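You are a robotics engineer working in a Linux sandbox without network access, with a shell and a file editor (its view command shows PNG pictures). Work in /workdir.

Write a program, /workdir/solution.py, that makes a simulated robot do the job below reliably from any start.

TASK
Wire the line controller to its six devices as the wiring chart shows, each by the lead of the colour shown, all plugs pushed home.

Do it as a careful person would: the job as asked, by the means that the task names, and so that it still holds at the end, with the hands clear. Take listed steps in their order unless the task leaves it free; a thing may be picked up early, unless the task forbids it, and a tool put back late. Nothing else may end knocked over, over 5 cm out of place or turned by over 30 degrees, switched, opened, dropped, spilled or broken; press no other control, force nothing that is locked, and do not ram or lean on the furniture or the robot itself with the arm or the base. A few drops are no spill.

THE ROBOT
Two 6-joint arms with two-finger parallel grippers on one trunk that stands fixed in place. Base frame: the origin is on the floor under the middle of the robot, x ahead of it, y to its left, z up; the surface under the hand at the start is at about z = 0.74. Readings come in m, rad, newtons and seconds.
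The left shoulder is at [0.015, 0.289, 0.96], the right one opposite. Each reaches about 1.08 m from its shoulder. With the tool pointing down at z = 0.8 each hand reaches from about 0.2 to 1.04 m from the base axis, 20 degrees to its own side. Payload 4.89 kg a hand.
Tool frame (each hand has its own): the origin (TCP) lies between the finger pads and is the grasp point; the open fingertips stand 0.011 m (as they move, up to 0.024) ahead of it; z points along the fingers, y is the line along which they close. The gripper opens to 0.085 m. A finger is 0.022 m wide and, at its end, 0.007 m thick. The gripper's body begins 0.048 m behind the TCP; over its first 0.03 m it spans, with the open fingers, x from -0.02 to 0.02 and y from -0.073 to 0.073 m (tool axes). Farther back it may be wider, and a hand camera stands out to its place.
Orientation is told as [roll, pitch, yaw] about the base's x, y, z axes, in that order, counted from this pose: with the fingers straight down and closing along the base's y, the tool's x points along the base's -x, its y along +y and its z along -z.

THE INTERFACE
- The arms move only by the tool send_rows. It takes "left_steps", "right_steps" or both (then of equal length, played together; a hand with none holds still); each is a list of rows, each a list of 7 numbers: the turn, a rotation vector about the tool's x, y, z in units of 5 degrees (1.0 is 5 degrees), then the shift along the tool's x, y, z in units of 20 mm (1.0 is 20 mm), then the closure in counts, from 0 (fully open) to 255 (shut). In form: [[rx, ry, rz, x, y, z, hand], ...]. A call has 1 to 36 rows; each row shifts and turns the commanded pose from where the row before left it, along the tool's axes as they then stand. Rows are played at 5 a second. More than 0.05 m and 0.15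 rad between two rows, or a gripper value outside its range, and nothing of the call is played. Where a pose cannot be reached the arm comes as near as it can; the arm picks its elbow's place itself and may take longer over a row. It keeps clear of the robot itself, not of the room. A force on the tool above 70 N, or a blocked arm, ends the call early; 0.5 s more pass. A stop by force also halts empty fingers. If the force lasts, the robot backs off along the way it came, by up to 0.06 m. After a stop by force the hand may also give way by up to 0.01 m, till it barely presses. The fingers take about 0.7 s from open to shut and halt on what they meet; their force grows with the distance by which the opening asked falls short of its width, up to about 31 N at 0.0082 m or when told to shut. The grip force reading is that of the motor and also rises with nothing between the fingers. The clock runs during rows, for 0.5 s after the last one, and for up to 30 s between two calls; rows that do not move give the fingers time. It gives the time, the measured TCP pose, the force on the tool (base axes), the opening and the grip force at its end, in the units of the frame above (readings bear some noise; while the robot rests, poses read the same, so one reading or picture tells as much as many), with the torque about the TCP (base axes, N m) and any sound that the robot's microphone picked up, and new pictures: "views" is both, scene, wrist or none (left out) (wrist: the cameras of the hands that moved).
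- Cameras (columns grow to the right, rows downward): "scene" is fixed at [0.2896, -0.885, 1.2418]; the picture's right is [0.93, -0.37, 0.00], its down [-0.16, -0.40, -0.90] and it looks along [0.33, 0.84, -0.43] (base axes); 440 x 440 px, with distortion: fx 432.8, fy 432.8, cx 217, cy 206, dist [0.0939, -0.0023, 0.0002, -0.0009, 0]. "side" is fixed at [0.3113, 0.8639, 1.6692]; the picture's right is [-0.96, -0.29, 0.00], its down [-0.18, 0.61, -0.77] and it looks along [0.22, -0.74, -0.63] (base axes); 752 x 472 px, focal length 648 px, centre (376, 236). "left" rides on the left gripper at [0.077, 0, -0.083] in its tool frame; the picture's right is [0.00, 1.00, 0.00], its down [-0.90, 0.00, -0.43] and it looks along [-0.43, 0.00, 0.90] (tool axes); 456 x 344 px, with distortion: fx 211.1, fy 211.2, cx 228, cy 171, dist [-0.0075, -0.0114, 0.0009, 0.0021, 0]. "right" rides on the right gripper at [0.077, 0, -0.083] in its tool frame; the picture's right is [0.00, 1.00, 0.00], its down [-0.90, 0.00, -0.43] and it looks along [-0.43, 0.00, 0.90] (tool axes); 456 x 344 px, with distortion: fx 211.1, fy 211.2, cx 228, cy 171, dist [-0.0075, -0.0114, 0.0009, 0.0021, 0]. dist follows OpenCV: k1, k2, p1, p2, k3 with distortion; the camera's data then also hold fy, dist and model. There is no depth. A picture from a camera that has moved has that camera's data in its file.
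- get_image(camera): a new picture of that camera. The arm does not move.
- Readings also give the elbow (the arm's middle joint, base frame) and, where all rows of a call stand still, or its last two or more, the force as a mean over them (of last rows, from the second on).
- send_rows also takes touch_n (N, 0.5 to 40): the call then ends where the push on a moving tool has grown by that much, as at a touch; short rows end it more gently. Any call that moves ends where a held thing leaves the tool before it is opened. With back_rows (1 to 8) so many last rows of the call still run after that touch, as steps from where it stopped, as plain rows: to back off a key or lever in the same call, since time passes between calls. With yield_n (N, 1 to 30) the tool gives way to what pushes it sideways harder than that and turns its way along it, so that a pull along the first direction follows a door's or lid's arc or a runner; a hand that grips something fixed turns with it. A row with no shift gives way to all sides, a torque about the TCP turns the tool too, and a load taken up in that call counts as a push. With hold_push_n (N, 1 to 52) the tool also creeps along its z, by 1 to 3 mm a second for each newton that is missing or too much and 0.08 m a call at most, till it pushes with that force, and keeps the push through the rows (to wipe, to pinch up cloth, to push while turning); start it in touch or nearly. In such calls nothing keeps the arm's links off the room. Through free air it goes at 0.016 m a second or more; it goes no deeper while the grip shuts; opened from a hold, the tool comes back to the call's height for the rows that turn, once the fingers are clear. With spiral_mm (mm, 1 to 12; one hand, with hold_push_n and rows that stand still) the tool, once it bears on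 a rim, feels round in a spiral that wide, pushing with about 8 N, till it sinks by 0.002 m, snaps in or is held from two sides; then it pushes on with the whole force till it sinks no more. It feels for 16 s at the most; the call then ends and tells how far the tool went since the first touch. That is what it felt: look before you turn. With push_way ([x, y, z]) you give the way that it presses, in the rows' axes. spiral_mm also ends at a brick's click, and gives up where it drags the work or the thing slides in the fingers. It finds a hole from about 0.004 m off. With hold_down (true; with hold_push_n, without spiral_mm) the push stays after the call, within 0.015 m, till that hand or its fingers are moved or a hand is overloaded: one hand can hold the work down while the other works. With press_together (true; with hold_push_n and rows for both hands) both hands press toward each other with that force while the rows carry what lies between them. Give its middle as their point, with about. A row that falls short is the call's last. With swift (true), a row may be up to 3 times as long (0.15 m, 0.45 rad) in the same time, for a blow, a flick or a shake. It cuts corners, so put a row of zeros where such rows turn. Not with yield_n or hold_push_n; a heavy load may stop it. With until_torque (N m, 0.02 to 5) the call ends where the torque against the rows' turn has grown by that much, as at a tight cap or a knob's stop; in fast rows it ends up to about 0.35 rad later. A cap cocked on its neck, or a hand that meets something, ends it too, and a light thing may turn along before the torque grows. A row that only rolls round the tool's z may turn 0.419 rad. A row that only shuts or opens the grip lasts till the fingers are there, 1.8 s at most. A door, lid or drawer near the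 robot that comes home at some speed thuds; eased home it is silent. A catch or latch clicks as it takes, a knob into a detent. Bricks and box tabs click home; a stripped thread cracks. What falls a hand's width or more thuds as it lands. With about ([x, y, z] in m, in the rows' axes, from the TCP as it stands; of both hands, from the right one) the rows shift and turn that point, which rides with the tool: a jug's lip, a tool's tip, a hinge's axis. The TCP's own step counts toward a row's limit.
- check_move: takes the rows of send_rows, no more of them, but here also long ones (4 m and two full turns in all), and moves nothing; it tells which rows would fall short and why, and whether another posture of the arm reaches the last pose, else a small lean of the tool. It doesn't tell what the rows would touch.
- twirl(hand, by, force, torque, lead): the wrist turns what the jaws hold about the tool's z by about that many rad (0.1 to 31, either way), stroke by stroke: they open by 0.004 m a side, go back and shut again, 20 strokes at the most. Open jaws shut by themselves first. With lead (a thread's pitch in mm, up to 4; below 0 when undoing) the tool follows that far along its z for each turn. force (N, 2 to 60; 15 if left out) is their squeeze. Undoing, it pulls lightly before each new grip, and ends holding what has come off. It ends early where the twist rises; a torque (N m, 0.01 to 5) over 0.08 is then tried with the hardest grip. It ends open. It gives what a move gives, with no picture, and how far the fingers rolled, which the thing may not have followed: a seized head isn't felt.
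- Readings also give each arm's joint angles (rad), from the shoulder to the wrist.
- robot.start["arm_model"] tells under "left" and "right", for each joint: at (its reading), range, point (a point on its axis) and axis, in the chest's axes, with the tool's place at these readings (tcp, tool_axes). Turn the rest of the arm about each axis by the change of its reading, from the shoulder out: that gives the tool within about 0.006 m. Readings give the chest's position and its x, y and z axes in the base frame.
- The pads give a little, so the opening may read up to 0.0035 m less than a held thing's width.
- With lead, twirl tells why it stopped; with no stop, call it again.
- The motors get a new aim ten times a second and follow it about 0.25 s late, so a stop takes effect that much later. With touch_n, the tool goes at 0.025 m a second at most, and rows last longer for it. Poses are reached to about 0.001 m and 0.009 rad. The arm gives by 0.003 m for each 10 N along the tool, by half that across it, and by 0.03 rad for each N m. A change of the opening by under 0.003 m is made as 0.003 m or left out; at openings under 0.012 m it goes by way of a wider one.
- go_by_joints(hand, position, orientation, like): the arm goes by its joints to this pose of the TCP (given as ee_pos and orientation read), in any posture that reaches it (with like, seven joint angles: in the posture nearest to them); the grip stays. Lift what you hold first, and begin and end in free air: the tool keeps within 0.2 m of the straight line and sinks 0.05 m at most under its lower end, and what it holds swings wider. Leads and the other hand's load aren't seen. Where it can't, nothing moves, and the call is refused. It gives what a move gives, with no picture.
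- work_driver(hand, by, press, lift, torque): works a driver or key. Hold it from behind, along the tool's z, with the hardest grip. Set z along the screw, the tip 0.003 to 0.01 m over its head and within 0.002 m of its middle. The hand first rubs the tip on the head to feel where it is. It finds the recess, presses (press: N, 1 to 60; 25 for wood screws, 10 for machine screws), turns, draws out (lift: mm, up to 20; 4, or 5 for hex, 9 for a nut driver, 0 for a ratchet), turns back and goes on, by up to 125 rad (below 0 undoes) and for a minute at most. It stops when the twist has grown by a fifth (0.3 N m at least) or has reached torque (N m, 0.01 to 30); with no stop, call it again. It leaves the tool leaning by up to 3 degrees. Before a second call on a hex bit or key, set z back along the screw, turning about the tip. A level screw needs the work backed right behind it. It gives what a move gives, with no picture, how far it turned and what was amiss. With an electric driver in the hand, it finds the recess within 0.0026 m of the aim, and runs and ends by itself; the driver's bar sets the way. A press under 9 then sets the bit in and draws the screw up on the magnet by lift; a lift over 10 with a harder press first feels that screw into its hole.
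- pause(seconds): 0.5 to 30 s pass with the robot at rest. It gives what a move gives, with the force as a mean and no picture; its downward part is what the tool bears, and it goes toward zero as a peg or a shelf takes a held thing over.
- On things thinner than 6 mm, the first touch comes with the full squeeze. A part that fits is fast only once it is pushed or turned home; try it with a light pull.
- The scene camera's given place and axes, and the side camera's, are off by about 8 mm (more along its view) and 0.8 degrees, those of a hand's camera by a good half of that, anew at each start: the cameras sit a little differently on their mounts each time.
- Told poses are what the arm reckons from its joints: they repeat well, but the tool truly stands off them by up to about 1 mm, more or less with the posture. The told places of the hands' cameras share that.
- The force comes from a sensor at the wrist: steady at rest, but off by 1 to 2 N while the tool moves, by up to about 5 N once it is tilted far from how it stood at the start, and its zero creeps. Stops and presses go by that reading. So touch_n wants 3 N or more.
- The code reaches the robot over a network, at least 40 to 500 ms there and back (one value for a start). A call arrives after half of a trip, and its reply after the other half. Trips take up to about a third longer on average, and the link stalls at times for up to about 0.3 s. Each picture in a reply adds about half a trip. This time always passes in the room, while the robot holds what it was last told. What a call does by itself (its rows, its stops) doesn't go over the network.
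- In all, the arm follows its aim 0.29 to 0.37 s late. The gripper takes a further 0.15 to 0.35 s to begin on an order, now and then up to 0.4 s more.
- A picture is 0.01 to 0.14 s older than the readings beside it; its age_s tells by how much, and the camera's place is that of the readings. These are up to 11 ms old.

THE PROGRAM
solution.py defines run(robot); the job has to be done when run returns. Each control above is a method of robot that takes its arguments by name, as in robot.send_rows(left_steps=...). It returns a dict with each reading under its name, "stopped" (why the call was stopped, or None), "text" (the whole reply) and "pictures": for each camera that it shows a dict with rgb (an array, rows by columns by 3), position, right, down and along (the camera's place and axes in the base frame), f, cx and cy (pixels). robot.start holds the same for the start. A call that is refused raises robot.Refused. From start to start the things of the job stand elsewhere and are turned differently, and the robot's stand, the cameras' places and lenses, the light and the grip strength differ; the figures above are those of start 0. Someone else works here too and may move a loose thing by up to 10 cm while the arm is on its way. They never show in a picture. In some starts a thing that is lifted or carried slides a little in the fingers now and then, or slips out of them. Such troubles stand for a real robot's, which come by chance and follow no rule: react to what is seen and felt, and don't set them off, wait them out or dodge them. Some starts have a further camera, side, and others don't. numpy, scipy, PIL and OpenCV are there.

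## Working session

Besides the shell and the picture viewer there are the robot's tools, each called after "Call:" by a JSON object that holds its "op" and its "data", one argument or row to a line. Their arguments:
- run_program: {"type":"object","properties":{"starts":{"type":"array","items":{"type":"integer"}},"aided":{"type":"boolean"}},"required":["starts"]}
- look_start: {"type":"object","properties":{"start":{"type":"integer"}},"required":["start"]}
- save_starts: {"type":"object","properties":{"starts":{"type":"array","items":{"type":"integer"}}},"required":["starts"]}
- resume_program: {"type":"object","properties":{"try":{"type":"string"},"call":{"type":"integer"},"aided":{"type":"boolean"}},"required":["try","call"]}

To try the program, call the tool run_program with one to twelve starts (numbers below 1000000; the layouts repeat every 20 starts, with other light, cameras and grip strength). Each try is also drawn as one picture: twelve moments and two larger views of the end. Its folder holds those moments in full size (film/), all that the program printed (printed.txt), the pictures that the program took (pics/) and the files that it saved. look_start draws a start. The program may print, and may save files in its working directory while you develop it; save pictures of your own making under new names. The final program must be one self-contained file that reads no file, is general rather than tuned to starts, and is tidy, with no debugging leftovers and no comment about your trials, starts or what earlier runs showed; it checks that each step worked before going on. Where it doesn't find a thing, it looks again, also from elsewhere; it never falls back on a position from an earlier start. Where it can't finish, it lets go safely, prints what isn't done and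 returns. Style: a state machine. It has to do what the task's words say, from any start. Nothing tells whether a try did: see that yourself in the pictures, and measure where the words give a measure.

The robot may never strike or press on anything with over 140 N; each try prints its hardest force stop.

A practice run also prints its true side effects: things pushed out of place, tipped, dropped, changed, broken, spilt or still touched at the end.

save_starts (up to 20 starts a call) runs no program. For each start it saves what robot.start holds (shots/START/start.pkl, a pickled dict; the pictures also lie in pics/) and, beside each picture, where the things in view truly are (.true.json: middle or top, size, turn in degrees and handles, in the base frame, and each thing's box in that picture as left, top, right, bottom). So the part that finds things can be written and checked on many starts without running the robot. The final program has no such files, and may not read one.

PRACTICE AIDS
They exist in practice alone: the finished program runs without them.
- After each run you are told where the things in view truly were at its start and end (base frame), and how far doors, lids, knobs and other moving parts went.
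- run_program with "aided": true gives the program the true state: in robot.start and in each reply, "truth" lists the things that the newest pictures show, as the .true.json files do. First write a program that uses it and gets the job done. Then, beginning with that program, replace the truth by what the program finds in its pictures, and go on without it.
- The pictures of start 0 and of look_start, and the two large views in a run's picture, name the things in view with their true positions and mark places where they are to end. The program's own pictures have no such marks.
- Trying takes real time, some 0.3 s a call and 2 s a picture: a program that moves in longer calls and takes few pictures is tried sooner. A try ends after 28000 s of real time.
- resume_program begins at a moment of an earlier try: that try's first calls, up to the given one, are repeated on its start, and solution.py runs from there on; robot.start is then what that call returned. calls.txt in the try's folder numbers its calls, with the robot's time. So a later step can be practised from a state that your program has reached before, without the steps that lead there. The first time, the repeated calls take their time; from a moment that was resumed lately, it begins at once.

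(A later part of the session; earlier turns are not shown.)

```bash
cd /workdir && sed -n 420,880p solution.py
```

```text
        pose = trials[(scores >= scores[best] - 0.004) & (np.abs(angle - angle[best]) < 0.2)].mean(axis=0)
    return Plug(colour, [*pose[:2], centre[2]], heading(pose[2]), min(scores[best], each[-1, best])), pose[3]


def lying_plugs(view, bench, board, colours, area):
    """The plugs of these colours that lie on the bench within an area of the board's frame."""
    points = board.to_base(grid(area, PLUG_RADIUS, 0.002))
    shown = ~bench.hides(view, points)
    found = []
    for colour in colours:
        values, seen = view.sample(points, view.layers(colour))
        thick = cv2.GaussianBlur(values[..., 0] * (seen & shown), (0, 0), 2.0)
        peak = cv2.GaussianBlur(thick, (0, 0), 2.0) * (thick > 0.55)
        spots = np.argwhere((peak > 0) & (peak >= cv2.dilate(peak, np.ones((7, 7), np.uint8))))
        spots = sorted(map(tuple, spots), key=lambda spot: abs(peak[spot] - 0.65))[:8]
        found += [fit_lying_plug([view], colour, points[spot], FROM_ABOVE)[0] for spot in spots]
    return distinct([plug for plug in found if plug.score > 0.68])


def lying_cords(view, bench, board, colour, area):
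    """Stretches of a cord within an area of the board's frame, scored by the bare bench on both sides."""
    points = board.to_base(grid(area, CORD_RADIUS, 0.003))
    values, seen = view.sample(points, view.layers(colour))
    spots = points[(values[..., 0] > 0.5) & seen & ~bench.hides(view, points)][:2000]
    if len(spots) == 0:
        return []
    ways = heading(np.repeat(np.radians(range(0, 180, 12)), len(spots)))
    centres = np.resize(spots, ways.shape)
    own = view.sample(beside(centres, ways, stencil(range(-15, 16, 5), (0,))), view.layers(colour))[0][..., 0]
    rgb, seen = view.sample(beside(centres, ways, stencil(range(-14, 15, 4), (-16, -13, -10, -7, 7, 10, 13, 16))))
    scores = own.mean(axis=1) * (ramp(greenness(rgb), 0.2, 0.7) * seen).mean(axis=1) ** 3
    return distinct([Cord(colour, centres[k], ways[k], scores[k]) for k in np.flatnonzero(scores > 0.6)])


def distinct(plugs):
    kept = []
    for plug in sorted(plugs, key=lambda plug: -plug.score):
        if all(np.linalg.norm(plug.centre - other.centre) > 0.0105 for other in kept):
            kept.append(plug)
    return kept


def rise_in_socket(view, mouth, colour):
    """Whether a plug of this colour is seen in a socket, and how far its foot's higher side stands above home.

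    The height is None unless the plug's sleeve shows whole.
    """
    rises, leans = map(np.ravel, np.meshgrid(np.arange(-0.003, 0.0091, 0.0002), np.arange(-0.2, 0.21, 0.02)))
    across = unit(np.cross(UP, mouth - view.pose()[0]))
    hue, saturation, value = view.hsv
    layers = cv2.merge([likeness(hue, saturation, 1.8 * value, colour), view.layers(colour)[..., 1]])

    def share(layer, radius, ups, acrosses):
        spots = stencil(ups, acrosses)
        heights = rises[:, None, None] + spots[:, :1]
        asides = spots[:, 1:] + leans[:, None, None] * heights
        values, seen = view.sample(mouth + radius * np.cross(UP, across) + heights * UP + asides * across, layers)
        return (values[..., layer] * seen).mean(axis=1)

    body = share(0, 0.005, range(8, 27, 3), (-3, 0, 3))
    foot = share(1, 0.0037, (28.5, 29.5, 30.5), (-1, 0, 1)) - share(1, 0.0037, (25.5, 26.5, 27.5), (-1, 0, 1))
    top = share(1, 0.002, (36.5, 37.5, 38.5), (-0.5, 0.5)) - share(1, 0.002, (39.5, 40.5, 41.5), (-0.5, 0.5))
    middle = (share(1, 0.0015, (32, 34, 36), (-2, 0, 2)) - share(1, 0.0, (32, 34, 36), (-4.5, 4.5))
              + share(0, 0.002, (20, 23, 26), (-4.5, 4.5)) - share(0, 0.0, (20, 23, 26), (-7.5, 7.5)))
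    best = (foot + top + middle - np.abs(leans)).argmax()
    seen = body[best] > 0.3 and middle[best] > 0.3 and max(foot[best], top[best]) > 0.45
    whole = seen and foot[best] > 0.45 and top[best] > 0.2
    return seen, rises[best] + PLUG_RADIUS * abs(leans[best]) if whole else None


def slide_in_fingers(view, plug):
    """How far a held plug has slid toward its pin, by the edge between body and sleeve; None if that is not seen."""
    shifts = np.arange(-0.010, 0.0061, 0.0002)
    across = unit(np.cross(plug.way, plug.centre - view.pose()[0]))
    front = unit(np.cross(plug.way, across))
    spots = np.vstack([stencil((1, 2, 3, 5), (-1.5, 0, 1.5)), stencil((-1, -2, -3, -5), (-1.5, 0, 1.5))])
    points = (plug.along(-HALF_BODY) + 0.005 * front + (shifts[:, None, None] + spots[:, :1]) * plug.way
              + spots[:, 1:] * across)
    level = cv2.GaussianBlur(view.rgb.max(axis=2), (0, 0), 0.8)
    body, sleeve = (part.mean(axis=1) for part in np.split(view.sample(points, level)[0], 2, axis=1))
    best = (body - sleeve).argmax()
    return shifts[best] + 0.0018 if body[best] > 1.5 * sleeve[best] else None


# ---------------------------------------------------------------- the chart

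CHART_LEAN, CHART_HALF_WIDTH = np.radians(30), 0.214
CHART_ROWS = 0.2265 - 0.0397 * np.arange(6)


def chart_spots(ups, lefts):
    """Points of each of the chart's rows, in its own frame: origin under its middle, x away from the reader."""
    up, left = np.moveaxis(stencil(ups, lefts) + np.c_[CHART_ROWS, 0 * CHART_ROWS][:, None], -1, 0)
    return np.stack([up * np.sin(CHART_LEAN), left, 0.002 + up * np.cos(CHART_LEAN)], -1)


def locate_chart(view, board):
    """Pose of the chart behind the board, from the pattern of its port badges and lead bars."""
    inked = np.hstack([chart_spots((-9, 0, 9), (155, 181)), chart_spots((-8.5,), (130, 60, -10))]).reshape(-1, 3)
    blank = np.hstack([chart_spots((-19, 19), (168,)), chart_spots((0,), (195,)), chart_spots((8,), (140, -20)),
                       chart_spots((-19,), (130, -10))]).reshape(-1, 3)
    paper = view.rgb.min(axis=2)
    ink = ramp(paper / np.percentile(paper[view.free > 0], 93), 0.8, 0.45).astype(np.float32)
    pose, score = np.array([0.25, 0.0, 0.0]), 0.0
    for blur, steps, counts in ((1.5, (0.006, 0.008, 0.04), (15, 32, 5)), (0.7, (0.0015, 0.002, 0.01), (4, 4, 4))):
        image = cv2.GaussianBlur(ink, (0, 0), blur)
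        xs, ys, yaws = (value + step * np.arange(-n, n + 1) for value, step, n in zip(pose, steps, counts))
        places = np.array([[x, y, 0.0] for x in xs for y in ys])
        score = -1.0
        for yaw in yaws:
            points = places[:, None] + np.vstack([inked, blank]) @ turn_z(yaw).T
            values, seen = view.sample(board.to_base(points), image)
            values[~seen] = 0.5
            scores = values[:, :len(inked)].mean(axis=1) - values[:, len(inked):].mean(axis=1)
            if scores.max() > score:
                score, pose = scores.max(), np.r_[places[scores.argmax(), :2], yaw]
    return Frame(*board.to_base([*pose[:2], 0.0]), board.yaw + pose[2]) if score > 0.55 else None


def match_colours(these, those):
    """For each of these colours, the index of its match among those; None unless the match is clear."""
    def signature(colours):
        logs = np.log(np.asarray(colours) / np.mean(colours) + 0.25)
        return logs - 0.5 * logs.mean(axis=1, keepdims=True)

    costs = np.linalg.norm(signature(these)[:, None] - signature(those), axis=2)
    match = linear_sum_assignment(costs)[1]
    own = costs[np.arange(len(match)), match]
    swaps = costs[:, match] + costs[:, match].T - own - own[:, None]
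    return match if own.max() < 0.6 and np.sort(swaps, axis=None)[len(match)] > 0.08 else None


def median_colours(views, patches):
    """The colour of each patch of points; None if one of them is hidden."""
    rgb, seen = (np.concatenate(part, axis=1) for part in zip(*(view.sample(patches) for view in views)))
    if seen.mean(axis=1).min() < 0.3:
        return None
    return np.array([np.median(row[shown], axis=0) for row, shown in zip(rgb, seen)])


def read_chart(view, chart, board_views, board):
    """For ports 1 to 6, the lead's colour and the index of the device whose housing has the swatch's colour."""
    bars = median_colours([view], chart.to_base(chart_spots((-8.5,), range(-15, 140, 10))))
    swatches = median_colours([view], chart.to_base(chart_spots((-7, 0, 7), (-37, -44, -51))))
    tops = np.pad(stencil((-10, -5, 0, 5, 10), (-17, -13, -9, 9, 13, 17)), ((0, 0), (0, 1)))
    housings = median_colours(board_views, board.to_base(SOCKETS[:6, None] + tops))
    if bars is None or swatches is None or housings is None:
        return None
    colours = match_colours(bars, [own for _, _, own in COLOURS.values()])
    devices = match_colours(swatches, housings)
    if colours is None or devices is None:
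        return None
    return [(list(COLOURS)[colour], int(device)) for colour, device in zip(colours, devices)]


# ---------------------------------------------------------------- the arms

SLANT = np.radians(45)
OPEN, AJAR, NARROW, SHUT = 0, 175, 194, 255
FINGERTIP = np.array([0.0, 0.0, 0.024])
FINGER_CORNER = np.array([-0.011, 0.0, 0.024])
# The arm: from the wrist to the TCP, the wrist's two offsets, and the most that the elbow may be stretched.
HAND_LENGTH, WRIST_ASIDE, WRIST_LINK, LONGEST_SPAN = 0.242, 0.127, 0.1, 0.81


class Mishap(Exception):
    """A move did not go as planned."""


class Pose:
    """A pose of the tool, which never rolls sideways."""

    def __init__(self, place, yaw=0.0, tilt=0.0):
        self.place, self.yaw, self.tilt = np.array(place, float), float(yaw), float(tilt)
        self.axes = tool_axes(yaw, tilt)

    @classmethod
    def putting(cls, point, at, yaw, tilt):
        """The pose that puts a point of the tool's frame at a place."""
        return cls(at - tool_axes(yaw, tilt) @ point, yaw, tilt)

    @classmethod
    def looking(cls, target, distance, yaw, tilt, rise=0.22):
        """The pose whose camera has the target rise radians off its axis, on the side away from the fingers."""
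        ray = np.array([-np.sin(0.445 - rise), 0.0, np.cos(0.445 - rise)])
        return cls.putting(CAMERA_AT + distance * ray, target, yaw, tilt)

    def shifted(self, shift):
        return Pose(self.place + shift, self.yaw, self.tilt)

    def raised(self, height):
        return self.shifted(height * UP)

    def turned(self, point, angle):
        """The pose swung about the upright line through a point of the tool's frame."""
        return Pose.putting(point, self.place + self.axes @ point, self.yaw + angle, self.tilt)

    def toward(self, other, share):
        return Pose(*((1 - share) * mine + share * its for mine, its in
                      ((self.place, other.place), (self.yaw, other.yaw), (self.tilt, other.tilt))))


class Arm:
    def __init__(self, name, start):
        self.name, self.side = name, SIDE[name]
        self.shoulder = np.array(start['chest position']) + start['arm_model'][name]['point'][0]
        self.rest = Pose([0.36, 0.60 * self.side, BENCH_Z + 0.34])
        self.camera, self.board, self.grip, self.held = Camera(), None, OPEN, None
        self.read(start)
        self.take_bearings(turn_too=True)

    def read(self, reply):
        self.place = np.array(reply[self.name + '_ee_pos'])
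        self.axes = Rotation.from_euler('xyz', reply[self.name + '_orientation']).as_matrix() @ DOWN
        self.gap = reply[self.name + '_finger_gap']

    def take_bearings(self, turn_too):
        """Count the next rows from where the tool really stands."""
        if turn_too:
            yaw = np.arctan2(-self.axes[0, 1], self.axes[1, 1])
            self.aim = Pose(self.place, yaw, np.arctan2(self.axes[2, 0], -self.axes[2, 2]))
            self.aim.axes = self.axes
        self.aim = copy.copy(self.aim)
        self.aim.place = self.place

    def posture(self, pose):
        """For a pose: the wrist's place from the shoulder, the bearing of the arm's plane, and the elbow's span."""
        fingers = pose.axes[:, 2]
        wrist = pose.place - HAND_LENGTH * fingers - self.shoulder
        plane = bearing(wrist) + self.side * np.arcsin(WRIST_ASIDE / max(np.hypot(*wrist[:2]), WRIST_ASIDE))
        normal = heading(plane + np.pi / 2)
        span = np.linalg.norm(wrist - (wrist @ normal) * normal - WRIST_LINK * unit(np.cross(fingers, normal)))
        return wrist, plane, span

    def reaches(self, *poses):
        for pose in poses:
            wrist, plane, span = self.posture(pose)
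            from_other = np.hypot(wrist[0], wrist[1] + 2 * self.shoulder[1])
            if np.hypot(*wrist[:2]) < 0.25 or wrist[0] < 0.12 or from_other < 0.35:
                return False
            if not 0.2 < span < LONGEST_SPAN - 0.005 or abs(pose.yaw - plane) > 2.6:
                return False
        return True

    def drawn_in(self, pose):
        """The pose itself, or if it lies too far out, one as high and as much nearer to the shoulder as it takes."""
        for _ in range(4):
            _, plane, span = self.posture(pose)
            if span > LONGEST_SPAN:
                pose = pose.shifted((LONGEST_SPAN - span) * heading(plane))
        return pose

    def first_in_reach(self, poses):
        return next((pose for pose in poses if self.reaches(pose)), None)

    def rows(self, waypoints, step, gentle):
        """Rows through the waypoints; gentle ones gather and lose speed, so that a hanging lead hardly swings."""
        rows = []
        for goal in waypoints:
            origin = self.aim
            turn = np.hypot(goal.yaw - origin.yaw, goal.tilt - origin.tilt)
            count = max(np.linalg.norm(goal.place - origin.place) / step, turn / 0.13, 1)
            shares = np.linspace(0, 1, 1 + int(np.ceil(count * (1.58 if gentle else 1))))[1:]
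            for share in (1 - np.cos(np.pi * shares)) / 2 if gentle else shares:
                last, pose = self.aim, self.drawn_in(origin.toward(goal, share))
                parts = 1 + int(np.linalg.norm(pose.place - last.place) / 0.048)
                rows += [self.row_to(last.toward(pose, (k + 1) / parts)) for k in range(parts)]
        return rows

    def row_to(self, pose):
        twist = Rotation.from_matrix(self.aim.axes.T @ pose.axes).as_rotvec(degrees=True) / 5
        shift = self.aim.axes.T @ (pose.place - self.aim.place) / 0.02
        self.aim = pose
        return [*map(float, twist), *map(float, shift), self.grip]

    def lifted(self):
        """A pose that takes the hand off the bench or the board, and no higher if it is well above them."""
        return self.aim.raised(np.clip(BENCH_Z + 0.25 - self.aim.place[2], 0.0, 0.12))

    def protrusion(self):
        """How far the held plug's pin stands out beyond the fingers."""
        return (self.held.along(TO_TIP) - FINGER_CORNER * [-1, 1, 1]) @ self.held.way

    def grips(self, thing):
        return 0.001 < self.gap < 0.0095 if isinstance(thing, Cord) else 0.0098 < self.gap < 0.0137


class Rig:
    """The robot: plays rows for one hand or both, and takes pictures."""

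    def __init__(self, robot):
        self.robot = robot
        self.arms = [Arm(name, robot.start) for name in HANDS]
        self.sounds = ''

    def play(self, moves, step=0.045, gentle=False, still=0, pushing=False, **options):
        """Move each arm through its waypoints; tells whether the call ended at a touch."""
        rows = {arm: arm.rows(waypoints, step, gentle) for arm, waypoints in moves.items()}
        count = max(map(len, rows.values())) + still
        for arm in rows:
            rows[arm] += [[0.0] * 6 + [arm.grip]] * (count - len(rows[arm]))
        for first in range(0, count, 36):
            steps = {arm.name + '_steps': rows[arm][first:first + 36] for arm in rows}
            try:
                reply = self.robot.send_rows(**steps, **options)
            except self.robot.Refused as refusal:
                for arm in rows:
                    arm.take_bearings(turn_too=True)
                raise Mishap(refusal) from None
            self.listen(reply)
            for arm in self.arms:
                arm.read(reply)
            if reply['stopped']:
                touched = 'touch_n' in options and 'as was asked' in reply['stopped']
                for arm in self.arms:
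                    arm.take_bearings(turn_too=not (touched and arm in rows))
                if touched:
                    return True
                raise Mishap(reply['stopped'])
        for arm in rows:
            short = np.linalg.norm(arm.place - arm.aim.place) > 0.015
            if short or not pushing:
                arm.take_bearings(turn_too=Rotation.from_matrix(arm.axes.T @ arm.aim.axes).magnitude() > 0.012)
            if short:
                raise Mishap(f'the {arm.name} hand fell short')
        return False

    def listen(self, reply):
        self.sounds += ' '.join(line for line in reply['text'].splitlines() if 'heard' in line)

    def heard(self, sound):
        return sound in self.sounds

    def forget(self, sound):
        self.sounds = self.sounds.replace(sound, '')

    def go(self, arm, *waypoints, **options):
        return self.play({arm: waypoints}, **options)

    def set_grip(self, arm, grip):
        arm.grip = grip
        self.go(arm, still=4)

    def view(self, arm):
        reply = self.robot.get_image(camera=arm.name)
        self.listen(reply)
        return View(reply['pictures'][arm.name], arm.camera, arm.gap)

    def view_from(self, arm, *waypoints):
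        self.go(arm, *waypoints, still=2)
        return self.view(arm)


# ---------------------------------------------------------------- room on the bench

BENCH_AREA = (-0.40, 0.32, -0.62, 0.42)
BEFORE_BOARD = (-0.40, 0.0, -0.185, 0.185)
# Balls that enclose the hand with its fingers nearly shut: x, y, z in the tool's frame, and the radius.
HAND = np.array([(x, side * y, z, radius) for side in (-1, 1) for x, y, z, radius in (
    (0.0, 0.010, 0.010, 0.012), (0.0, 0.020, -0.015, 0.018), (0.0, 0.040, -0.050, 0.026),
    (0.0, 0.035, -0.085, 0.032), (-0.035, 0.010, -0.095, 0.026), (0.077, 0.008, -0.095, 0.028),
    (0.0, 0.0, -0.150, 0.050), (0.0, 0.0, -0.242, 0.080))])


class Bench:
    """What stands on the bench, and where its top was last seen bare."""
    STEP = 0.004

    def __init__(self, board, chart):
        self.board, self.chart = board, chart
        self.points = board.to_base(grid(BENCH_AREA, 0.003, self.STEP))
        self.cluttered = np.ones(self.points.shape[:2], np.float32)
        self.filled = set()

    def note(self, view):
        rgb, seen = view.sample(self.points)
        rays = self.points - view.pose()[0]
        seen &= np.hypot(rays[..., 0], rays[..., 1]) < -1.1 * rays[..., 2]
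        self.cluttered[seen] = ramp(greenness(rgb), 0.9, 0.4)[seen]

    def clutter(self, points):
        cells = np.round((self.board.to_local(points)[..., :2] - BENCH_AREA[::2]) / self.STEP).astype(int)
        inside = ((cells >= 0) & (cells < self.cluttered.shape)).all(axis=-1)
        cells[~inside] = 0
        return np.where(inside, self.cluttered[cells[..., 0], cells[..., 1]], 1.0)

    def clutter_round(self, centres, ways, alongs, acrosses):
        """For each of these poses of a plug, the cluttered share of a patch given in millimetres from it."""
        return self.clutter(beside(centres, ways, stencil(alongs, acrosses))).mean(axis=1)

    def hides(self, view, points):
        """Which of these points lie under the board or the chart, or are hidden by them."""
        local, eye = self.board.to_local(points), self.board.to_local(view.pose()[0])
        hidden = within(local, PLATE, -0.004)
        for box, top in ((DEVICE_ROW, DEVICE_TOP), (CONTROLLER, PORT_TOP)):
            for z in (top / 3, top * 2 / 3, top):
                hidden |= within(local + (eye - local) * (z - local[..., 2:]) / (eye[2] - local[..., 2:]), box)
        return hidden | within(self.chart.to_local(points), (-0.005, 1.0, -CHART_HALF_WIDTH, CHART_HALF_WIDTH), 0.01)

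    def clearance(self, pose):
        """The least room between the hand and the board, the plugs that stand in it, or the chart."""
        balls = pose.place + HAND[:, :3] @ pose.axes.T
        boxes = [(PLATE, 0.006), (DEVICE_ROW, DEVICE_TOP), ((-0.074, -0.044, *DEVICE_ROW[2:]), 0.058),
                 (CONTROLLER, PORT_TOP)]
        boxes += [((x - 0.012, x + 0.012, y - 0.012, y + 0.012), z + 0.055) for x, y, z in SOCKETS[sorted(self.filled)]]
        gaps = [distance_to_box(self.board.to_local(balls), box, top) for box, top in boxes]
        on_chart = self.chart.to_local(balls) @ Rotation.from_euler('y', CHART_LEAN).as_matrix()
        gaps.append(distance_to_box(on_chart, (0.0, 1.0, -CHART_HALF_WIDTH, CHART_HALF_WIDTH), 0.31) - 0.01)
        return (np.min(gaps, axis=0) - HAND[:, 3]).min()


def slanted_grasp(plug):
    """The fingers' lowest corner on the bench a little behind the plug's middle, the hand leaning over its cord."""
    return Pose.putting(FINGER_CORNER, plug.along(-0.007) - PLUG_RADIUS * UP, bearing(-plug.way), SLANT)


def upright_grasp(plug):
    """The fingers straight down round a plug or a cord, turned the shorter way."""
    yaw, radius = bearing(-plug.way), CORD_RADIUS if isinstance(plug, Cord) else PLUG_RADIUS
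    return Pose.putting(FINGERTIP, plug.centre - radius * UP, yaw if abs(yaw) < 1.9 else bearing(plug.way), 0.0)


def finger_room(view, plug, grasp):
    """The best sideways shift of a grasp, and how much lies where the fingers then come down and close."""
    alongs = range(-13, 4, 2) if grasp.tilt else range(-12, 13, 2)
    options = []
    for shift in (0, -2.5, 2.5):
        acrosses = [side * across for side in (-1, 1) for across in np.arange(8.5, 18 + side * shift)]
        rgb, seen = view.sample(beside(plug.centre - 0.002 * UP, plug.way, stencil(alongs, acrosses)))
        options.append((np.where(seen, ramp(greenness(rgb), 0.7, 0.2), 1.0).mean() + 0.008 * abs(shift), shift))
    clutter, shift = min(options)
    return grasp.shifted(0.001 * shift * np.cross(UP, plug.way)), clutter


def descent(aloft, end, profile):
    """Poses from one pose to another, with the fingertips at the profile's heights over the bench."""
    poses = []
    for share, height, turned in profile:
        spot = (1 - share) * (aloft.place + aloft.axes @ FINGERTIP) + share * (end.place + end.axes @ FINGERTIP)
        hand = aloft.toward(end, turned)
        poses.append(Pose.putting(FINGERTIP, np.r_[spot[:2], BENCH_Z + height], hand.yaw, hand.tilt))
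    return poses


def held_aloft(arm, spot, height, yaw):
    """A pose that holds a plug high over a spot, leaning toward the shoulder as far as the reach asks."""
    place = np.r_[spot[:2], BENCH_Z + height + 0.02]
    outward = bearing(place - arm.shoulder)
    return arm.first_in_reach(Pose(place, yaw + turn * (outward - yaw), -lean * SLANT)
                              for turn, lean in ((0, 0), (0, 0.5), (0, 1), (0.5, 1), (1, 1)))


# ---------------------------------------------------------------- the job

SAFE_HEIGHT, HANG_HEIGHT, TWIST, MOST_RISE = 0.22, 0.52, 0.22, 0.002
MOST_LOOKS, MOST_PUSHES, MOST_MISHAPS = 24, 5, 40
INSPECTION = [(turn, tilt) for tilt in (-0.95, -0.7, -0.45) for turn in (0.0, 0.3, 0.6, -0.3, -0.6)]
SEARCH = [np.zeros(3)] + [0.0028 * heading(np.pi * k / 3) for k in (3, 0, 2, 5, 1, 4)]
# Ways down with a hanging lead: the share of the way gone, the height, and the share of the hand's turn.
LAYING = ((0.0, 0.38, 0.0), (0.3, 0.33, 0.4), (0.6, 0.24, 0.8), (0.8, 0.13, 1.0), (0.9, 0.06, 1.0), (0.94, 0.025, 1.0),
          (1.0, 0.018, 1.0))
```

```bash
cd /workdir && sed -n 880,1220p solution.py
```

```text
          (1.0, 0.018, 1.0))
TRAILING = ((0.0, 0.33, 0.0), (0.35, 0.29, 0.0), (0.65, 0.24, 0.3), (0.85, 0.19, 0.7), (0.95, 0.14, 1.0))


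class GiveUp(Exception):
    """The job cannot be finished."""


class Wire:
    """One row of the chart. Its device's socket is filled first, then its port."""

    def __init__(self, port, colour, device):
        self.colour, self.device, self.port = colour, device, 6 + port
        self.looks, self.failures, self.layings = 0, 0, []


class Job:
    """The state machine: each state does one step, checks it, and returns the next state."""

    def __init__(self, robot):
        self.rig = Rig(robot)
        self.arms = self.rig.arms
        self.port_arm = self.arms[1]
        self.board = self.bench = self.wire = self.arm = self.plug = self.grasp = self.seat = self.tail = None
        self.fruitless = self.pushes = self.mishaps = 0
        self.seats, self.rises = {}, None
        self.board_views, self.wires, self.to_park, self.sightings, self.misses, self.reseated = [], [], [], [], [], []

    # -- getting to know the bench

    def find_board(self):
        for x in (0.62, 0.74, 0.50):
            self.rig.play({arm: [Pose.looking(np.array([x, 0.24 * arm.side, BENCH_Z]), 0.38, 0.0, 0.1)]
                           for arm in self.arms}, still=2)
            self.board = spot_board([self.rig.view(arm) for arm in self.arms])
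            if self.board:
                return self.measure_board
        raise GiveUp('the board was not found')

    def measure_board(self):
        stands = [(0.09, 1.2, 0.0), (0.09, -0.3, -0.55), (-0.09, -0.8, 0.0), (-0.09, 0.5, -0.55), (0.0, 0.9, -0.5),
                  (0.0, 0.0, 0.15), (0.0, -0.3, -0.3), (0.05, 0.8, 0.1), (-0.05, 0.2, -0.1)]
        for arm in self.arms:
            self.use(arm)
            views, arm.board = [], None
            for offset, turn, tilt in stands:
                target = self.board.to_base([0.06, offset * arm.side, PORT_TOP])
                yaw = bearing(target - arm.shoulder) + turn * arm.side
                pose = arm.first_in_reach(Pose.looking(target, 0.26, yaw, tilt - lean) for lean in (0.0, 0.2, 0.4))
                if arm.board is None and pose:
                    views.append(self.rig.view_from(arm, pose))
                    arm.board = calibrate(views, self.board) if len(views) > 4 else None
            if arm.board is None:
                raise GiveUp(f'the {arm.name} camera did not make out the sockets')
            balance_colours(views, arm.board)
            self.board, self.board_views = arm.board, views
        return self.study_chart

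    def study_chart(self):
        target = self.board.to_base([0.27, 0.02, 0.12])
        for distance in (0.33, 0.38, 0.30):
            view = self.rig.view_from(self.arm, Pose.looking(target, distance, self.board.yaw, -0.85, rise=0.26))
            chart = locate_chart(view, self.board)
            if chart is None:
                continue
            target = chart.to_base(chart_spots((0,), (60,)).mean(axis=(0, 1)))
            rows = read_chart(view, chart, self.board_views, self.board)
            if rows:
                self.wires = [Wire(port, *row) for port, row in enumerate(rows)]
                self.bench = Bench(self.board, chart)
                print('chart:', ', '.join(f'port {w.port - 5} {w.colour} to device {w.device + 1}' for w in self.wires))
                return self.plan_work
        raise GiveUp('the chart could not be read')

    def plan_work(self):
        """Leads that lie across the board go aside first."""
        self.scan(list(COLOURS))
        for wire in self.wires[1:]:
            loops = [[plug.along(-back) for back in (0.05, 0.1, 0.15, 0.2)] for plug in self.sightings
                     if plug.colour == wire.colour]
            if loops and within(self.board.to_local(np.mean(loops, axis=0)), PLATE, 0.005).any():
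                self.to_park.append(wire)
        return self.next_plug

    # -- taking a plug

    def next_plug(self):
        """The ports are filled in their order, since the hand needs the room over the later ones."""
        waiting = [wire for wire in self.to_park + self.wires
                   if wire.looks < MOST_LOOKS and wire.port > max(self.bench.filled, default=0)]
        if self.rig.heard('pop') or (not waiting and self.rises is None):
            return self.inspect
        if self.risen():
            return self.reseat
        if not waiting:
            return self.finish
        if self.wire is not waiting[0]:
            self.wire, self.fruitless = waiting[0], 0
        return self.unplug if self.tethered() and (self.fruitless > 3 or len(self.wire.layings) > 5) else self.find_plug

    def find_plug(self):
        """Look closely at the likeliest place of the lead, and choose the best grasp there."""
        self.wire.looks += 1
        self.fruitless += 1
        if not self.seen_plugs():
            self.scan([self.wire.colour])
        if not self.seen_plugs():
            return self.next_plug
        hint = max(self.seen_plugs(), key=lambda plug: plug.score - self.missed(plug))
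        nearest_first = sorted(self.arms, key=lambda arm: np.linalg.norm(hint.centre - arm.shoulder))
        self.use(max(nearest_first, key=lambda arm: self.suits(arm, hint)))
        view = self.look_at(hint)
        options = [(cost + self.missed(thing, grasp.tilt) + 30 * max(0.0, -self.bench.clearance(grasp)), thing, grasp)
                   for cost, thing, grasp in self.grasps(view, hint) if self.arm.reaches(grasp, grasp.raised(0.1))]
        if not options:
            self.misses.append((hint, 0.0))
            return self.next_plug
        _, self.plug, self.grasp = min(options, key=lambda option: option[0])
        return self.take_cord if isinstance(self.plug, Cord) else self.take_plug

    def take_plug(self):
        """Measure the plug from aside and once more from just above, then close on it."""
        arm, first, grasp = self.arm, self.plug, self.grasp
        arm.grip = NARROW
        standoff = grasp.shifted(0.03 * UP - 0.04 * grasp.axes[:, 2])
        asides = [standoff.shifted(0.05 * UP + across * grasp.axes[:, 1]) for across in (0.15, -0.15)]
        asides.sort(key=lambda pose: -np.linalg.norm(pose.place - self.board.to_base([0.15, 0.0, 0.0])))
        asides = [pose for pose in asides if arm.reaches(pose) and self.bench.clearance(pose) > 0.02]
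        views = [self.rig.view_from(arm, pose) for pose in asides[:1]]
        views.append(self.rig.view_from(arm, standoff.raised(0.04), standoff))
        stages = FROM_TWO_SIDES if asides else FROM_ABOVE[1:]
        plug, pitch = fit_lying_plug(views, first.colour, first.centre, stages, bearing(first.way))
        if plug.score < 0.6:
            return self.give_way
        self.plug = plug
        self.grasp = Pose.putting((first.centre - grasp.place) @ grasp.axes, plug.centre,
                                  grasp.yaw + np.cross(first.way, plug.way)[2], grasp.tilt)
        tipped = grasp.tilt and not -0.12 < pitch < 0.02
        raised = 0.0012 + max(1.5 * np.sin(pitch), -0.5 * np.sin(pitch)) * HALF_BODY if tipped else 0.0
        if not self.close_on(0.0025 if grasp.tilt else 0.0055, raised):
            return self.give_way
        if grasp.tilt == 0:
            return self.lay_out
        return self.carry_to_port if self.tethered() else self.carry_to_device

    def take_cord(self):
        self.arm.grip = NARROW
        self.rig.go(self.arm, self.grasp.raised(0.1))
        return self.lay_out if self.close_on(0.002) else self.give_way

    def give_way(self):
        """Note a grasp that did not work, and rise from it."""
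        self.misses.append((self.plug, self.grasp.tilt))
        self.let_go()
        return self.next_plug

    def unplug(self):
        """The free plug cannot be had where it lies: draw its twin out of the device again, to trail the lead anew."""
        arm, seat, plug = self.seats[self.wire.device]
        self.wire.looks += 1
        self.wire.layings = []
        self.approach(arm, seat)
        self.rig.go(arm, seat, step=0.008)
        self.rig.set_grip(arm, SHUT)
        if arm.gap < 0.0137:
            self.bench.filled.remove(self.wire.device)
        if not arm.grips(plug):
            self.withdraw()
            return self.find_plug
        self.take_up(plug)
        self.rig.go(arm, seat.raised(0.03), step=0.004, still=2)
        self.rig.forget('pop')
        return self.carry_to_device

    # -- carrying it

    def lay_out(self):
        """Lay the held plug where it can be taken at a slant, and a loose lead straight behind it."""
        arm = self.arm
        plug, pose, aloft = self.place_to_lay()
        whole = not isinstance(arm.held, Cord)
        self.wire.layings.append(plug.centre)
        if self.tethered():
            near = pose.shifted(-0.08 * plug.way)
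            self.rig.go(arm, arm.lifted(), near.raised(0.16), near.raised(0.07), step=0.035, still=2)
            if self.rig.go(arm, pose.raised(0.018), step=0.005, touch_n=4):
                pose = pose.shifted((arm.place - pose.place) * [1, 1, 0] - 0.015 * plug.way)
                self.rig.go(arm, pose.raised(0.018))
        else:
            self.hoist(aloft)
            self.rig.go(arm, *descent(aloft, pose, LAYING), step=0.03)
        self.rig.go(arm, pose.raised(-0.006), step=0.002, touch_n=4)
        self.rig.go(arm, arm.aim.raised(0.001))
        self.let_go()
        if whole:
            self.sightings.append(plug)
        if self.wire in self.to_park:
            self.to_park.remove(self.wire)
        return self.next_plug

    def carry_to_device(self):
        """Let the lead hang, and trail its other plug to a bare place before the board."""
        path, self.tail = self.route(self.arm)
        self.hoist(path[0])
        self.rig.go(self.arm, *path[1:], step=0.03)
        return self.line_up

    def carry_to_port(self):
        """Lift the plug over its twin, so that the slack falls between the devices and the controller."""
        arm, seat = self.arm, self.port_pose()
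        apex = seat.shifted(arm.board.to_base(SOCKETS[self.wire.device]) - arm.board.to_base(SOCKETS[self.wire.port]))
        apex = arm.first_in_reach(apex.raised(height) for height in (0.27, 0.22, 0.17)) or apex.raised(0.13)
        self.rig.go(arm, arm.aim.raised(0.10), apex, seat.raised(0.13), step=0.035)
        return self.line_up

    # -- plugging it in

    def line_up(self):
        """See how the plug sits in the fingers; one that has slid too far back is laid down and taken anew."""
        arm = self.arm
        if self.rig.heard('pop') and self.tethered():
            return self.lay_out
        mouth, yaw = arm.board.to_base(SOCKETS[self.socket()]), arm.aim.yaw
        over = mouth + 0.04 * UP - 0.013 * heading(yaw)
        view = self.rig.view_from(arm, Pose.putting(arm.held.along(TO_TIP), over, yaw, -SLANT))
        arm.held.centre = arm.held.along(slide_in_fingers(view, self.held_plug()) or 0.0)
        self.seat = Pose.putting(arm.held.along(TO_TIP), mouth, yaw, -SLANT)
        return self.sweep if arm.protrusion() > 0.0105 else self.lay_out

    def sweep(self):
        """Set the pin down beside the socket and sweep cords off it: in a ring, or after a failed push in a line."""
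        arm, seat = self.arm, self.seat
        path = [-0.013 * heading(seat.yaw + turn) for turn in np.linspace(0, 2 * np.pi, 9)]
        if self.wire.failures:
            way = heading(seat.yaw + 2.4 * self.wire.failures)
            clear = [far for far in (0.025, 0.035, 0.045) if self.bench.clearance(seat.shifted(far * way)) > 0.004]
            reach = max(clear, default=0.015)
            path = [-0.013 * way, reach * way, reach * way + 0.02 * UP, 0.02 * UP]
        self.rig.go(arm, seat.shifted(path[0] + 0.007 * UP), step=0.015)
        if not self.rig.go(arm, seat.shifted(path[0] - 0.006 * UP), step=0.001, touch_n=4):
            return self.lay_out
        floor = seat.raised(arm.place[2] - seat.place[2] + 0.0005)
        self.rig.go(arm, *(floor.shifted(shift) for shift in path), seat.raised(0.002), step=0.006, still=3)
        self.seat = seat.shifted((seat.axes - arm.axes) @ arm.held.along(TO_TIP))
        return self.push_in

    def push_in(self):
        """Feel for the hole, right the plug against it, and push until it snaps."""
        arm, seat = self.arm, self.seat
        self.rig.forget('snap')
        for shift in SEARCH:
            aim = seat.shifted(turn_z(seat.yaw) @ shift)
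            self.rig.go(arm, aim.raised(0.002), aim.raised(-0.0055), step=0.002, still=3, pushing=True)
            if aim.place[2] - arm.place[2] > 0.0015:
                break
            self.rig.go(arm, aim.raised(0.002), step=0.004)
        else:
            return self.back_off
        self.rig.go(arm, aim.raised(-0.009), aim.toward(seat, 1.3).raised(-0.009), step=0.002, pushing=True)
        for pose in (seat.raised(-0.016), seat.raised(-0.0185), aim.raised(-0.0185)):
            self.wriggle(pose, arm.held.along(TO_TIP))
            if self.rig.heard('snap'):
                return self.press_home
        return self.back_off

    def back_off(self):
        """After a failed push: swing the plug aside, so that the slack falls anew; in the end, lay it down."""
        arm, seat = self.arm, self.seat
        self.pushes += 1
        self.wire.failures += 1
        self.rig.go(arm, arm.aim.raised(seat.place[2] + 0.008 - arm.aim.place[2]), step=0.004)
        aside = self.board.axes @ [-0.05, 0.04 * (-1) ** self.pushes, 0.0]
        self.rig.go(arm, seat.raised(0.09), seat.shifted(aside + 0.16 * UP), seat.raised(0.09))
        return self.line_up if self.pushes < MOST_PUSHES else self.lay_out

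    def press_home(self):
        """A plug snaps a little short of home: take it higher up, clear of any cord below, and press again."""
        arm = self.arm
        rise = max(0.002, 0.017 - arm.protrusion())
        self.ease()
        self.rig.set_grip(arm, NARROW)
        self.rig.go(arm, arm.aim.raised(rise), step=0.004)
        self.rig.set_grip(arm, SHUT)
        arm.held.centre = arm.held.along(rise)
        self.wriggle(arm.aim.raised(-0.007), arm.held.along(TO_TIP))
        self.ease()
        return self.leave_plug

    def leave_plug(self):
        arm, index = self.arm, self.socket()
        self.bench.filled.add(index)
        self.wire.failures, self.wire.layings = 0, []
        self.seats[index], self.rises = (arm, arm.aim, arm.held), None
        self.withdraw()
        if index == self.wire.device:
            self.sightings.append(self.tail)
        return self.next_plug

    # -- checking, and ending

    def inspect(self):
        """Look from several sides at the plugs that were put in; after a pop, those not seen are out."""
        arm, filled = self.port_arm, self.bench.filled
        self.use(arm)
        arm.grip = OPEN
        colours = {index: wire.colour for wire in self.wires for index in (wire.device, wire.port) if index in filled}
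        readings, sightings = {index: [] for index in colours}, dict.fromkeys(colours, 0)
        for turn, tilt in INSPECTION:
            pose = Pose.looking(self.board.to_base([0.06, -0.06 * turn, 0.07]), 0.26, self.board.yaw + turn, tilt)
            if all(len(found) > 2 for found in readings.values()) or not arm.reaches(pose):
                continue
            view = self.rig.view_from(arm, *self.way_to(arm, pose))
            for index, colour in colours.items():
                seen, rise = rise_in_socket(view, arm.board.to_base(SOCKETS[index]), colour)
                sightings[index] += seen
                if rise is not None:
                    readings[index].append(rise)
        shown = [index for index, count in sightings.items() if count > 1]
        self.rises = {index: median_low(readings[index][:5]) if len(readings[index]) > 1 else 0.0 for index in shown}
        if self.rig.heard('pop'):
            filled.intersection_update(shown)
        self.rig.forget('pop')
        return self.next_plug

    def reseat(self):
        """A plug stands high in its socket: take it from the front or from above, and press it home."""
        index = self.risen()[0]
        rise, turn = self.rises[index], 0.6 * self.reseated.count(index)
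        yaw, tilt = (turn, -SLANT) if index < 6 else (np.pi / 2 - turn, 0.0)
        grasps = [(arm, Pose.putting(FINGERTIP, arm.board.to_base(SOCKETS[index] + (0.018 + rise) * UP),
                                     arm.board.yaw - arm.side * yaw, min(tilt, -lean)))
                  for lean in (0.0, 0.3) for arm in self.arms[::-1]]
        arm, pose = max(grasps, key=lambda grasp: grasp[0].reaches(grasp[1], grasp[1].raised(0.2)))
        self.reseated.append(index)
        self.rises = None
        self.approach(arm, pose)
        if not self.rig.go(arm, pose, step=0.005, touch_n=4):
            self.rig.set_grip(arm, SHUT)
            self.wriggle(pose.raised(-0.007 - rise), FINGERTIP)
            self.ease()
        self.withdraw()
```

```bash
cd /workdir && sed -n 1220,1520p solution.py
```

```text
        self.withdraw()
        return self.next_plug

    def recover(self):
        """After a mishap: draw back a little, then lay down what is still in the hand, or rise and look again."""
        self.mishaps += 1
        if self.mishaps > MOST_MISHAPS:
            raise GiveUp('the hands could not move freely')
        if self.bench is None:
            return self.find_board
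        arm = self.arm
        if arm.grip == SHUT and not arm.held:
            self.rig.set_grip(arm, NARROW)
        way = unit(arm.rest.place - arm.place + 0.001 * UP) if arm.place[2] > BENCH_Z + 0.15 else UP
        self.rig.go(arm, arm.aim.shifted(0.04 * way), step=0.01, still=3)
        if arm.held and arm.grips(arm.held):
            return self.lay_out
        self.let_go()
        self.sightings = []
        return self.next_plug

    def finish(self):
        """Set down what is still in the hand, clear both hands, and tell what is not done."""
        arm, rises = self.arm, self.rises or {}
        with contextlib.suppress(Mishap):
            if arm and arm.held:
                low = Pose(self.board.to_base([-0.17, 0.0, 0.08]), arm.aim.yaw, arm.aim.tilt)
                self.rig.go(arm, *self.way_to(arm, low))
                self.rig.go(arm, low.raised(-0.07), step=0.004, touch_n=4)
                self.let_go()
            self.use(None)
        if not self.wires:
            print('not done: no lead is plugged in')
        for wire in self.wires:
            for end, index in (('device', wire.device), ('port', wire.port)):
                if index not in self.bench.filled:
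                    print(f'not done: the {wire.colour} lead is not in its {end}')
                elif index not in rises:
                    print(f'unsure: the {wire.colour} lead snapped into its {end}, but was not seen there afterwards')
                elif rises[index] > MOST_RISE:
                    print(f'not done: the {wire.colour} lead stands {1000 * rises[index]:.1f} mm high in its {end}')
        home = sum(rise <= MOST_RISE for rise in rises.values())
        print(f'{home} of {len(SOCKETS)} plugs have snapped home and are seen in their sockets')

    # -- moves that the states share

    def use(self, arm):
        """Make one arm the working one, and send the other out of its way."""
        idle = [other for other in self.arms
                if other is not arm and np.linalg.norm(other.place - other.rest.place) > 0.02]
        if idle:
            self.rig.play({other: self.way_to(other, other.rest) for other in idle})
        self.arm = arm

    @staticmethod
    def way_to(arm, pose):
        """Waypoints to a pose that pass over everything on the bench."""
        lifts = [max(0.0, BENCH_Z + SAFE_HEIGHT - end.place[2]) for end in (arm.aim, pose)]
        if np.linalg.norm(arm.place - pose.place) < 0.12:
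            return [pose]
        return [end.raised(lift) for end, lift in zip((arm.aim, pose), lifts) if lift > 0.01] + [pose]

    def close_on(self, slack, raised=0.0):
        """Come down to the bench round the chosen plug or cord, close on it and lift it; tells whether it is held.

        A plug whose cord holds its rear up is taken that much higher and then pressed flat.
        """
        arm, grasp = self.arm, self.grasp
        self.rig.go(arm, grasp.raised(0.018))
        self.rig.go(arm, grasp.raised(-0.006), step=0.002, touch_n=4)
        landed = arm.aim
        height = landed.place[2] - grasp.place[2]
        if height > slack:
            return False
        self.rig.go(arm, landed.raised(0.0005 + raised), step=0.004)
        self.rig.set_grip(arm, SHUT)
        if raised and arm.grips(self.plug):
            self.rig.go(arm, landed.raised(-0.009), step=0.003, still=2, pushing=True)
            self.rig.go(arm, landed.raised(max(0.0, arm.place[2] - landed.place[2]) + 0.0005), step=0.004)
        if not arm.grips(self.plug):
            return False
        self.plug.centre[2] += height
        self.take_up(self.plug.seen_from(Pose(arm.place, landed.yaw, landed.tilt)))
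        self.rig.go(arm, arm.aim.raised(0.03), still=2)
        return arm.grips(self.plug)

    def wriggle(self, pose, tip):
        """Push on to a pose while twisting the plug to and fro, on the side with more room; a plain push may jam."""
        arm = self.arm
        twist = max((TWIST, -TWIST), key=lambda angle: (arm.reaches(pose.turned(tip, angle)),
                                                        self.bench.clearance(pose.turned(tip, angle))))
        strokes = [arm.aim.toward(pose, min(1, k / 3)).turned(tip, twist * (k % 2)) for k in range(1, 7)]
        self.rig.go(arm, *strokes, step=0.003, still=3, pushing=True)

    def ease(self):
        """Take the load off the hand."""
        self.rig.go(self.arm, self.arm.aim.shifted(self.arm.place - self.arm.aim.place))

    def take_up(self, held):
        self.arm.held, self.fruitless, self.pushes = held, 0, 0
        self.sightings = [plug for plug in self.sightings if plug.colour != held.colour]

    def approach(self, arm, pose):
        """Come with the fingers ajar to a little short of a pose at a socket."""
        self.use(arm)
        arm.grip = AJAR
        back = pose.shifted(-0.07 * pose.axes[:, 2])
        self.rig.go(arm, *self.way_to(arm, back.raised(0.13)), back, still=2)

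    def withdraw(self):
        """Open the fingers and leave a socket."""
        arm = self.arm
        self.rig.set_grip(arm, AJAR)
        arm.held = None
        back = arm.aim.shifted(-0.07 * arm.aim.axes[:, 2])
        self.rig.go(arm, back, back.raised(0.13), step=0.03)

    def let_go(self):
        arm = self.arm
        self.rig.set_grip(arm, NARROW)
        arm.held = None
        self.rig.go(arm, arm.aim.raised(max(0.01, BENCH_Z + 0.14 - arm.place[2])))

    def hoist(self, aloft):
        """Lift the held lead clear of everything, then carry it over to a pose."""
        arm = self.arm
        spots = [aloft.toward(arm.aim, share).place for share in (1.0, 0.8, 0.6, 0.3, 0.0)]
        above = next(filter(None, (held_aloft(arm, spot, HANG_HEIGHT, arm.aim.yaw) for spot in spots)), aloft)
        self.rig.go(arm, arm.lifted(), above)
        self.rig.go(arm, aloft, gentle=True, still=2)

    def scan(self, colours):
        """Look the bench over with both hands, from new places each time; failing its plugs, note a lead's cord."""
        self.sightings = [plug for plug in self.sightings if plug.colour not in colours]
        aside, looks = 0.07 * heading(2.4 * self.fruitless) * (self.fruitless > 1), []
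        for x in (0.0, -0.2):
            moves = {}
            for arm in self.arms:
                arm.grip = OPEN
                target = self.board.to_base(aside + [x, 0.27 * arm.side, 0.0])
                moves[arm] = self.way_to(arm, Pose.looking(target, 0.34, 0.0, 0.15))
            self.rig.play(moves, still=2)
            for arm in self.arms:
                view = self.rig.view(arm)
                self.bench.note(view)
                area = (max(x - 0.22, BENCH_AREA[0]), x + 0.28, *((-0.08, 0.46) if arm.side > 0 else (-0.62, 0.08)))
                self.sightings += lying_plugs(view, self.bench, arm.board, colours, area)
                looks.append((view, self.bench, arm.board, colours[0], area))
        self.sightings = distinct(self.sightings)
        if self.wire and not self.seen_plugs() and not self.tethered():
            self.sightings += [cord for look in looks for cord in lying_cords(*look)]

    def look_at(self, hint):
        """Look closely at where a plug was seen, and note the plugs of its colour that lie there now."""
        arm = self.arm
        yaw = upright_grasp(hint).yaw
        poses = [Pose.looking(hint.centre, 0.24, turn * yaw, tilt) for tilt in (0.2, -0.1, -0.4) for turn in (1, 0)]
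        arm.grip = OPEN
        view = self.rig.view_from(arm, *self.way_to(arm, arm.first_in_reach(poses) or poses[-1]))
        self.bench.note(view)
        self.sightings = [plug for plug in self.sightings
                          if plug.colour != hint.colour or np.linalg.norm(plug.centre - hint.centre) > 0.1]
        self.sightings += lying_plugs(view, self.bench, arm.board, [hint.colour], self.round_about(hint))
        return view

    # -- judging what can be done

    def tethered(self):
        return self.wire.device in self.bench.filled

    def socket(self):
        return self.wire.port if self.tethered() else self.wire.device

    def risen(self):
        """The sockets whose plugs were seen to stand high, and have not yet been pressed again twice."""
        return [index for index, rise in (self.rises or {}).items()
                if rise > MOST_RISE and self.reseated.count(index) < 2]

    def round_about(self, hint):
        x, y, _ = self.board.to_local(hint.centre)
        return x - 0.14, x + 0.14, y - 0.14, y + 0.14

    def grasps(self, view, hint):
        """The ways to take the lead near a hint, with their costs: a plug at a slant or from above, or its cord."""
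        near = [plug for plug in self.seen_plugs() if np.linalg.norm(plug.centre - hint.centre) < 0.06]
        for plug in near:
            for grasp in [upright_grasp(plug)] + [slanted_grasp(plug)] * self.suits(self.arm, plug):
                grasp, clutter = finger_room(view, plug, grasp)
                yield (4 * clutter if grasp.tilt else 0.5 + 1.5 * clutter) - plug.score, plug, grasp
        if not self.tethered() and (near or isinstance(hint, Cord)):
            for cord in lying_cords(view, self.bench, self.arm.board, hint.colour, self.round_about(hint)):
                offset = hint.centre - cord.centre
                cord.way *= np.copysign(1, offset @ cord.way)
                if all(np.linalg.norm(cord.centre - plug.centre) > 0.04 for plug in self.seen_plugs()):
                    yield 0.75 - cord.score + 3 * np.linalg.norm(offset), cord, upright_grasp(cord)

    def seen_plugs(self):
        return [plug for plug in self.sightings if plug.colour == self.wire.colour]

    def missed(self, plug, tilt=None):
        """A penalty for the grasps that have failed at this place."""
        return 0.6 * sum(np.linalg.norm(plug.centre - other.centre) < 0.01 and tilt in (None, tried)
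                         for other, tried in self.misses)

    def held_plug(self):
        arm = self.arm
        return Plug(arm.held.colour, arm.place + arm.axes @ arm.held.centre, arm.axes @ arm.held.way)

    def suits(self, arm, plug):
        """Whether this arm can take the plug at a slant as it lies, and put it in."""
        return self.wire not in self.to_park and self.can_slant(arm, plug) and (
            arm is self.port_arm if self.tethered() else self.route(arm) is not None)

    def can_slant(self, arm, plug):
        grasp = slanted_grasp(plug)
        return bool(abs(grasp.yaw) < 2.0 and arm.reaches(grasp, grasp.raised(0.12))
                    and self.bench.clearance(grasp) > 0.006)

    def port_pose(self):
        """At a port the hand leans along the row, over the ports that are still empty."""
        board = self.port_arm.board
        over = board.to_base(SOCKETS[self.wire.port] + 0.02 * UP)
        return Pose.putting(FINGERTIP, over, board.yaw + np.pi / 2, -SLANT)

    def route(self, arm):
        """The arm's way to the device, and where the lead's other plug comes to lie; None if there is no way."""
        socket, options = arm.board.to_base(SOCKETS[self.wire.device] * [1, 1, 0]), []
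        first_yaw = self.board.yaw - arm.side * 1.9
        ends = [Pose.putting(FINGERTIP, socket + (DEVICE_TOP + 0.018) * UP, self.board.yaw - arm.side * turn, -SLANT)
                for turn in (0.6, 0.5, 0.4, 0.3)]
        end = next((end for end in ends if self.bench.clearance(end) > 0), ends[-1])
        for angle in np.radians([10, 20, 30, 40, 50]):
            way = heading(self.board.yaw + np.pi + arm.side * angle)
            tail = Plug(self.wire.colour, socket + PLUG_RADIUS * UP + 0.28 * way, way)
            over = socket + 0.34 * way - 0.07 * heading(first_yaw) + 0.48 * UP
            aloft = Pose.putting(FINGERTIP, over, first_yaw, -SLANT)
            path = [aloft, *descent(aloft, end, TRAILING)]
            if arm.reaches(*path, end) and self.can_slant(self.port_arm, tail):
                clutter = self.bench.clutter_round(tail.centre, way, range(-60, 81, 5), range(-40, 41, 5))[0]
                options.append((5 * clutter + abs(angle - 0.6) / 3, path, tail))
        return min(options, key=lambda option: option[0])[1:] if options else None

    def place_to_lay(self):
        """A bare place for the held plug: the plug there, the hand's pose there, and its pose over the lead's end."""
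        arm, parking = self.arm, self.wire in self.to_park
        centres, ways, costs = self.places_on_tether() if self.tethered() else self.places_for_lead(parking)
        costs += 8 * self.bench.clutter_round(centres, ways, range(-50, 41, 6), range(-36, 37, 6))
        costs += 0.1 * sum(np.linalg.norm(centres - earlier, axis=1) < 0.08 for earlier in self.wire.layings)
        tilt = np.arctan2(arm.held.way[2], abs(arm.held.way[0])) * np.sign(arm.held.way[0])
        for choice in np.argsort(costs)[:(costs < 100).sum()]:
            plug = Plug(self.wire.colour, centres[choice], ways[choice])
            sprung = Plug(plug.colour, plug.along(-0.04), plug.way)
            pose = Pose.putting(arm.held.centre, plug.centre, bearing(-np.sign(arm.held.way[0]) * plug.way), tilt)
            aloft = (pose.raised(0.12) if self.tethered()
                     else held_aloft(arm, plug.along(-0.40), HANG_HEIGHT - 0.03, pose.yaw))
            if not (aloft and arm.reaches(pose, aloft, *descent(aloft, pose, LAYING))
                    and self.bench.clearance(pose) > 0.01):
                continue
            if parking or any(self.suits(other, plug) and self.can_slant(other, sprung) for other in self.arms):
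                return plug, pose, aloft
        raise GiveUp('there is no room to lay a lead down')

    def places_on_tether(self):
        """Places, ways and costs for a plug whose twin is in; one that springs back goes farther out, then aside."""
        choices = np.meshgrid(np.radians(range(120, 241, 10)), (0.24, 0.27, 0.30, 0.33), (-0.9, 0, 0.9))
        angles, radii, skews = map(np.ravel, choices)
        foot = SOCKETS[self.wire.device] * [1, 1, 0] + PLUG_RADIUS * UP
        centres = self.board.to_base(foot + radii[:, None] * heading(angles))
        count = len(self.wire.layings)
        costs = 0.2 * np.abs(angles - np.pi) + 5 * np.abs(radii - 0.25 - 0.04 * (count % 3))
        return centres, heading(self.board.yaw + angles + skews), costs + np.abs(skews) * (1 if count < 3 else -1)

    def places_for_lead(self, parking):
        """Places, ways and costs for a plug with its whole lead laid out behind it."""
        spots = self.board.to_base(grid((-0.32, -0.04, -0.52, 0.38), PLUG_RADIUS, 0.02).reshape(-1, 3))
        ways = heading(np.repeat(np.radians(range(75, 286, 15)), len(spots)))
        centres = np.resize(spots, ways.shape)
        lanes = beside(centres, ways, stencil(range(-440, -20, 6), (-15, 0, 15)))
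        local = self.board.to_local(lanes)
        barred = (within(local, PLATE, 0.02) | (local[..., 0] > 0.17) | (local[..., 0] < -0.36)
                  | (within(local, BEFORE_BOARD) & parking))
        costs = 100.0 * barred.any(axis=1) + 3 * self.bench.clutter(lanes).mean(axis=1)
        costs += 3 * self.bench.clutter_round(centres, ways, range(-450, -370, 8), range(-32, 33, 8))
        if parking:
            return centres, ways, costs + within(local, BEFORE_BOARD, 0.09).mean(axis=1)
        return centres, ways, costs + 0.3 * np.linalg.norm(centres - self.board.to_base([-0.22, 0.0, 0.0]), axis=1)


def run(robot):
    job = Job(robot)
    state = job.find_board
    while state:
        try:
            state = state()
        except Mishap as mishap:
            print('mishap:', mishap)
            state = job.recover
        except GiveUp as reason:
            print('giving up:', reason)
            state = job.finish
```

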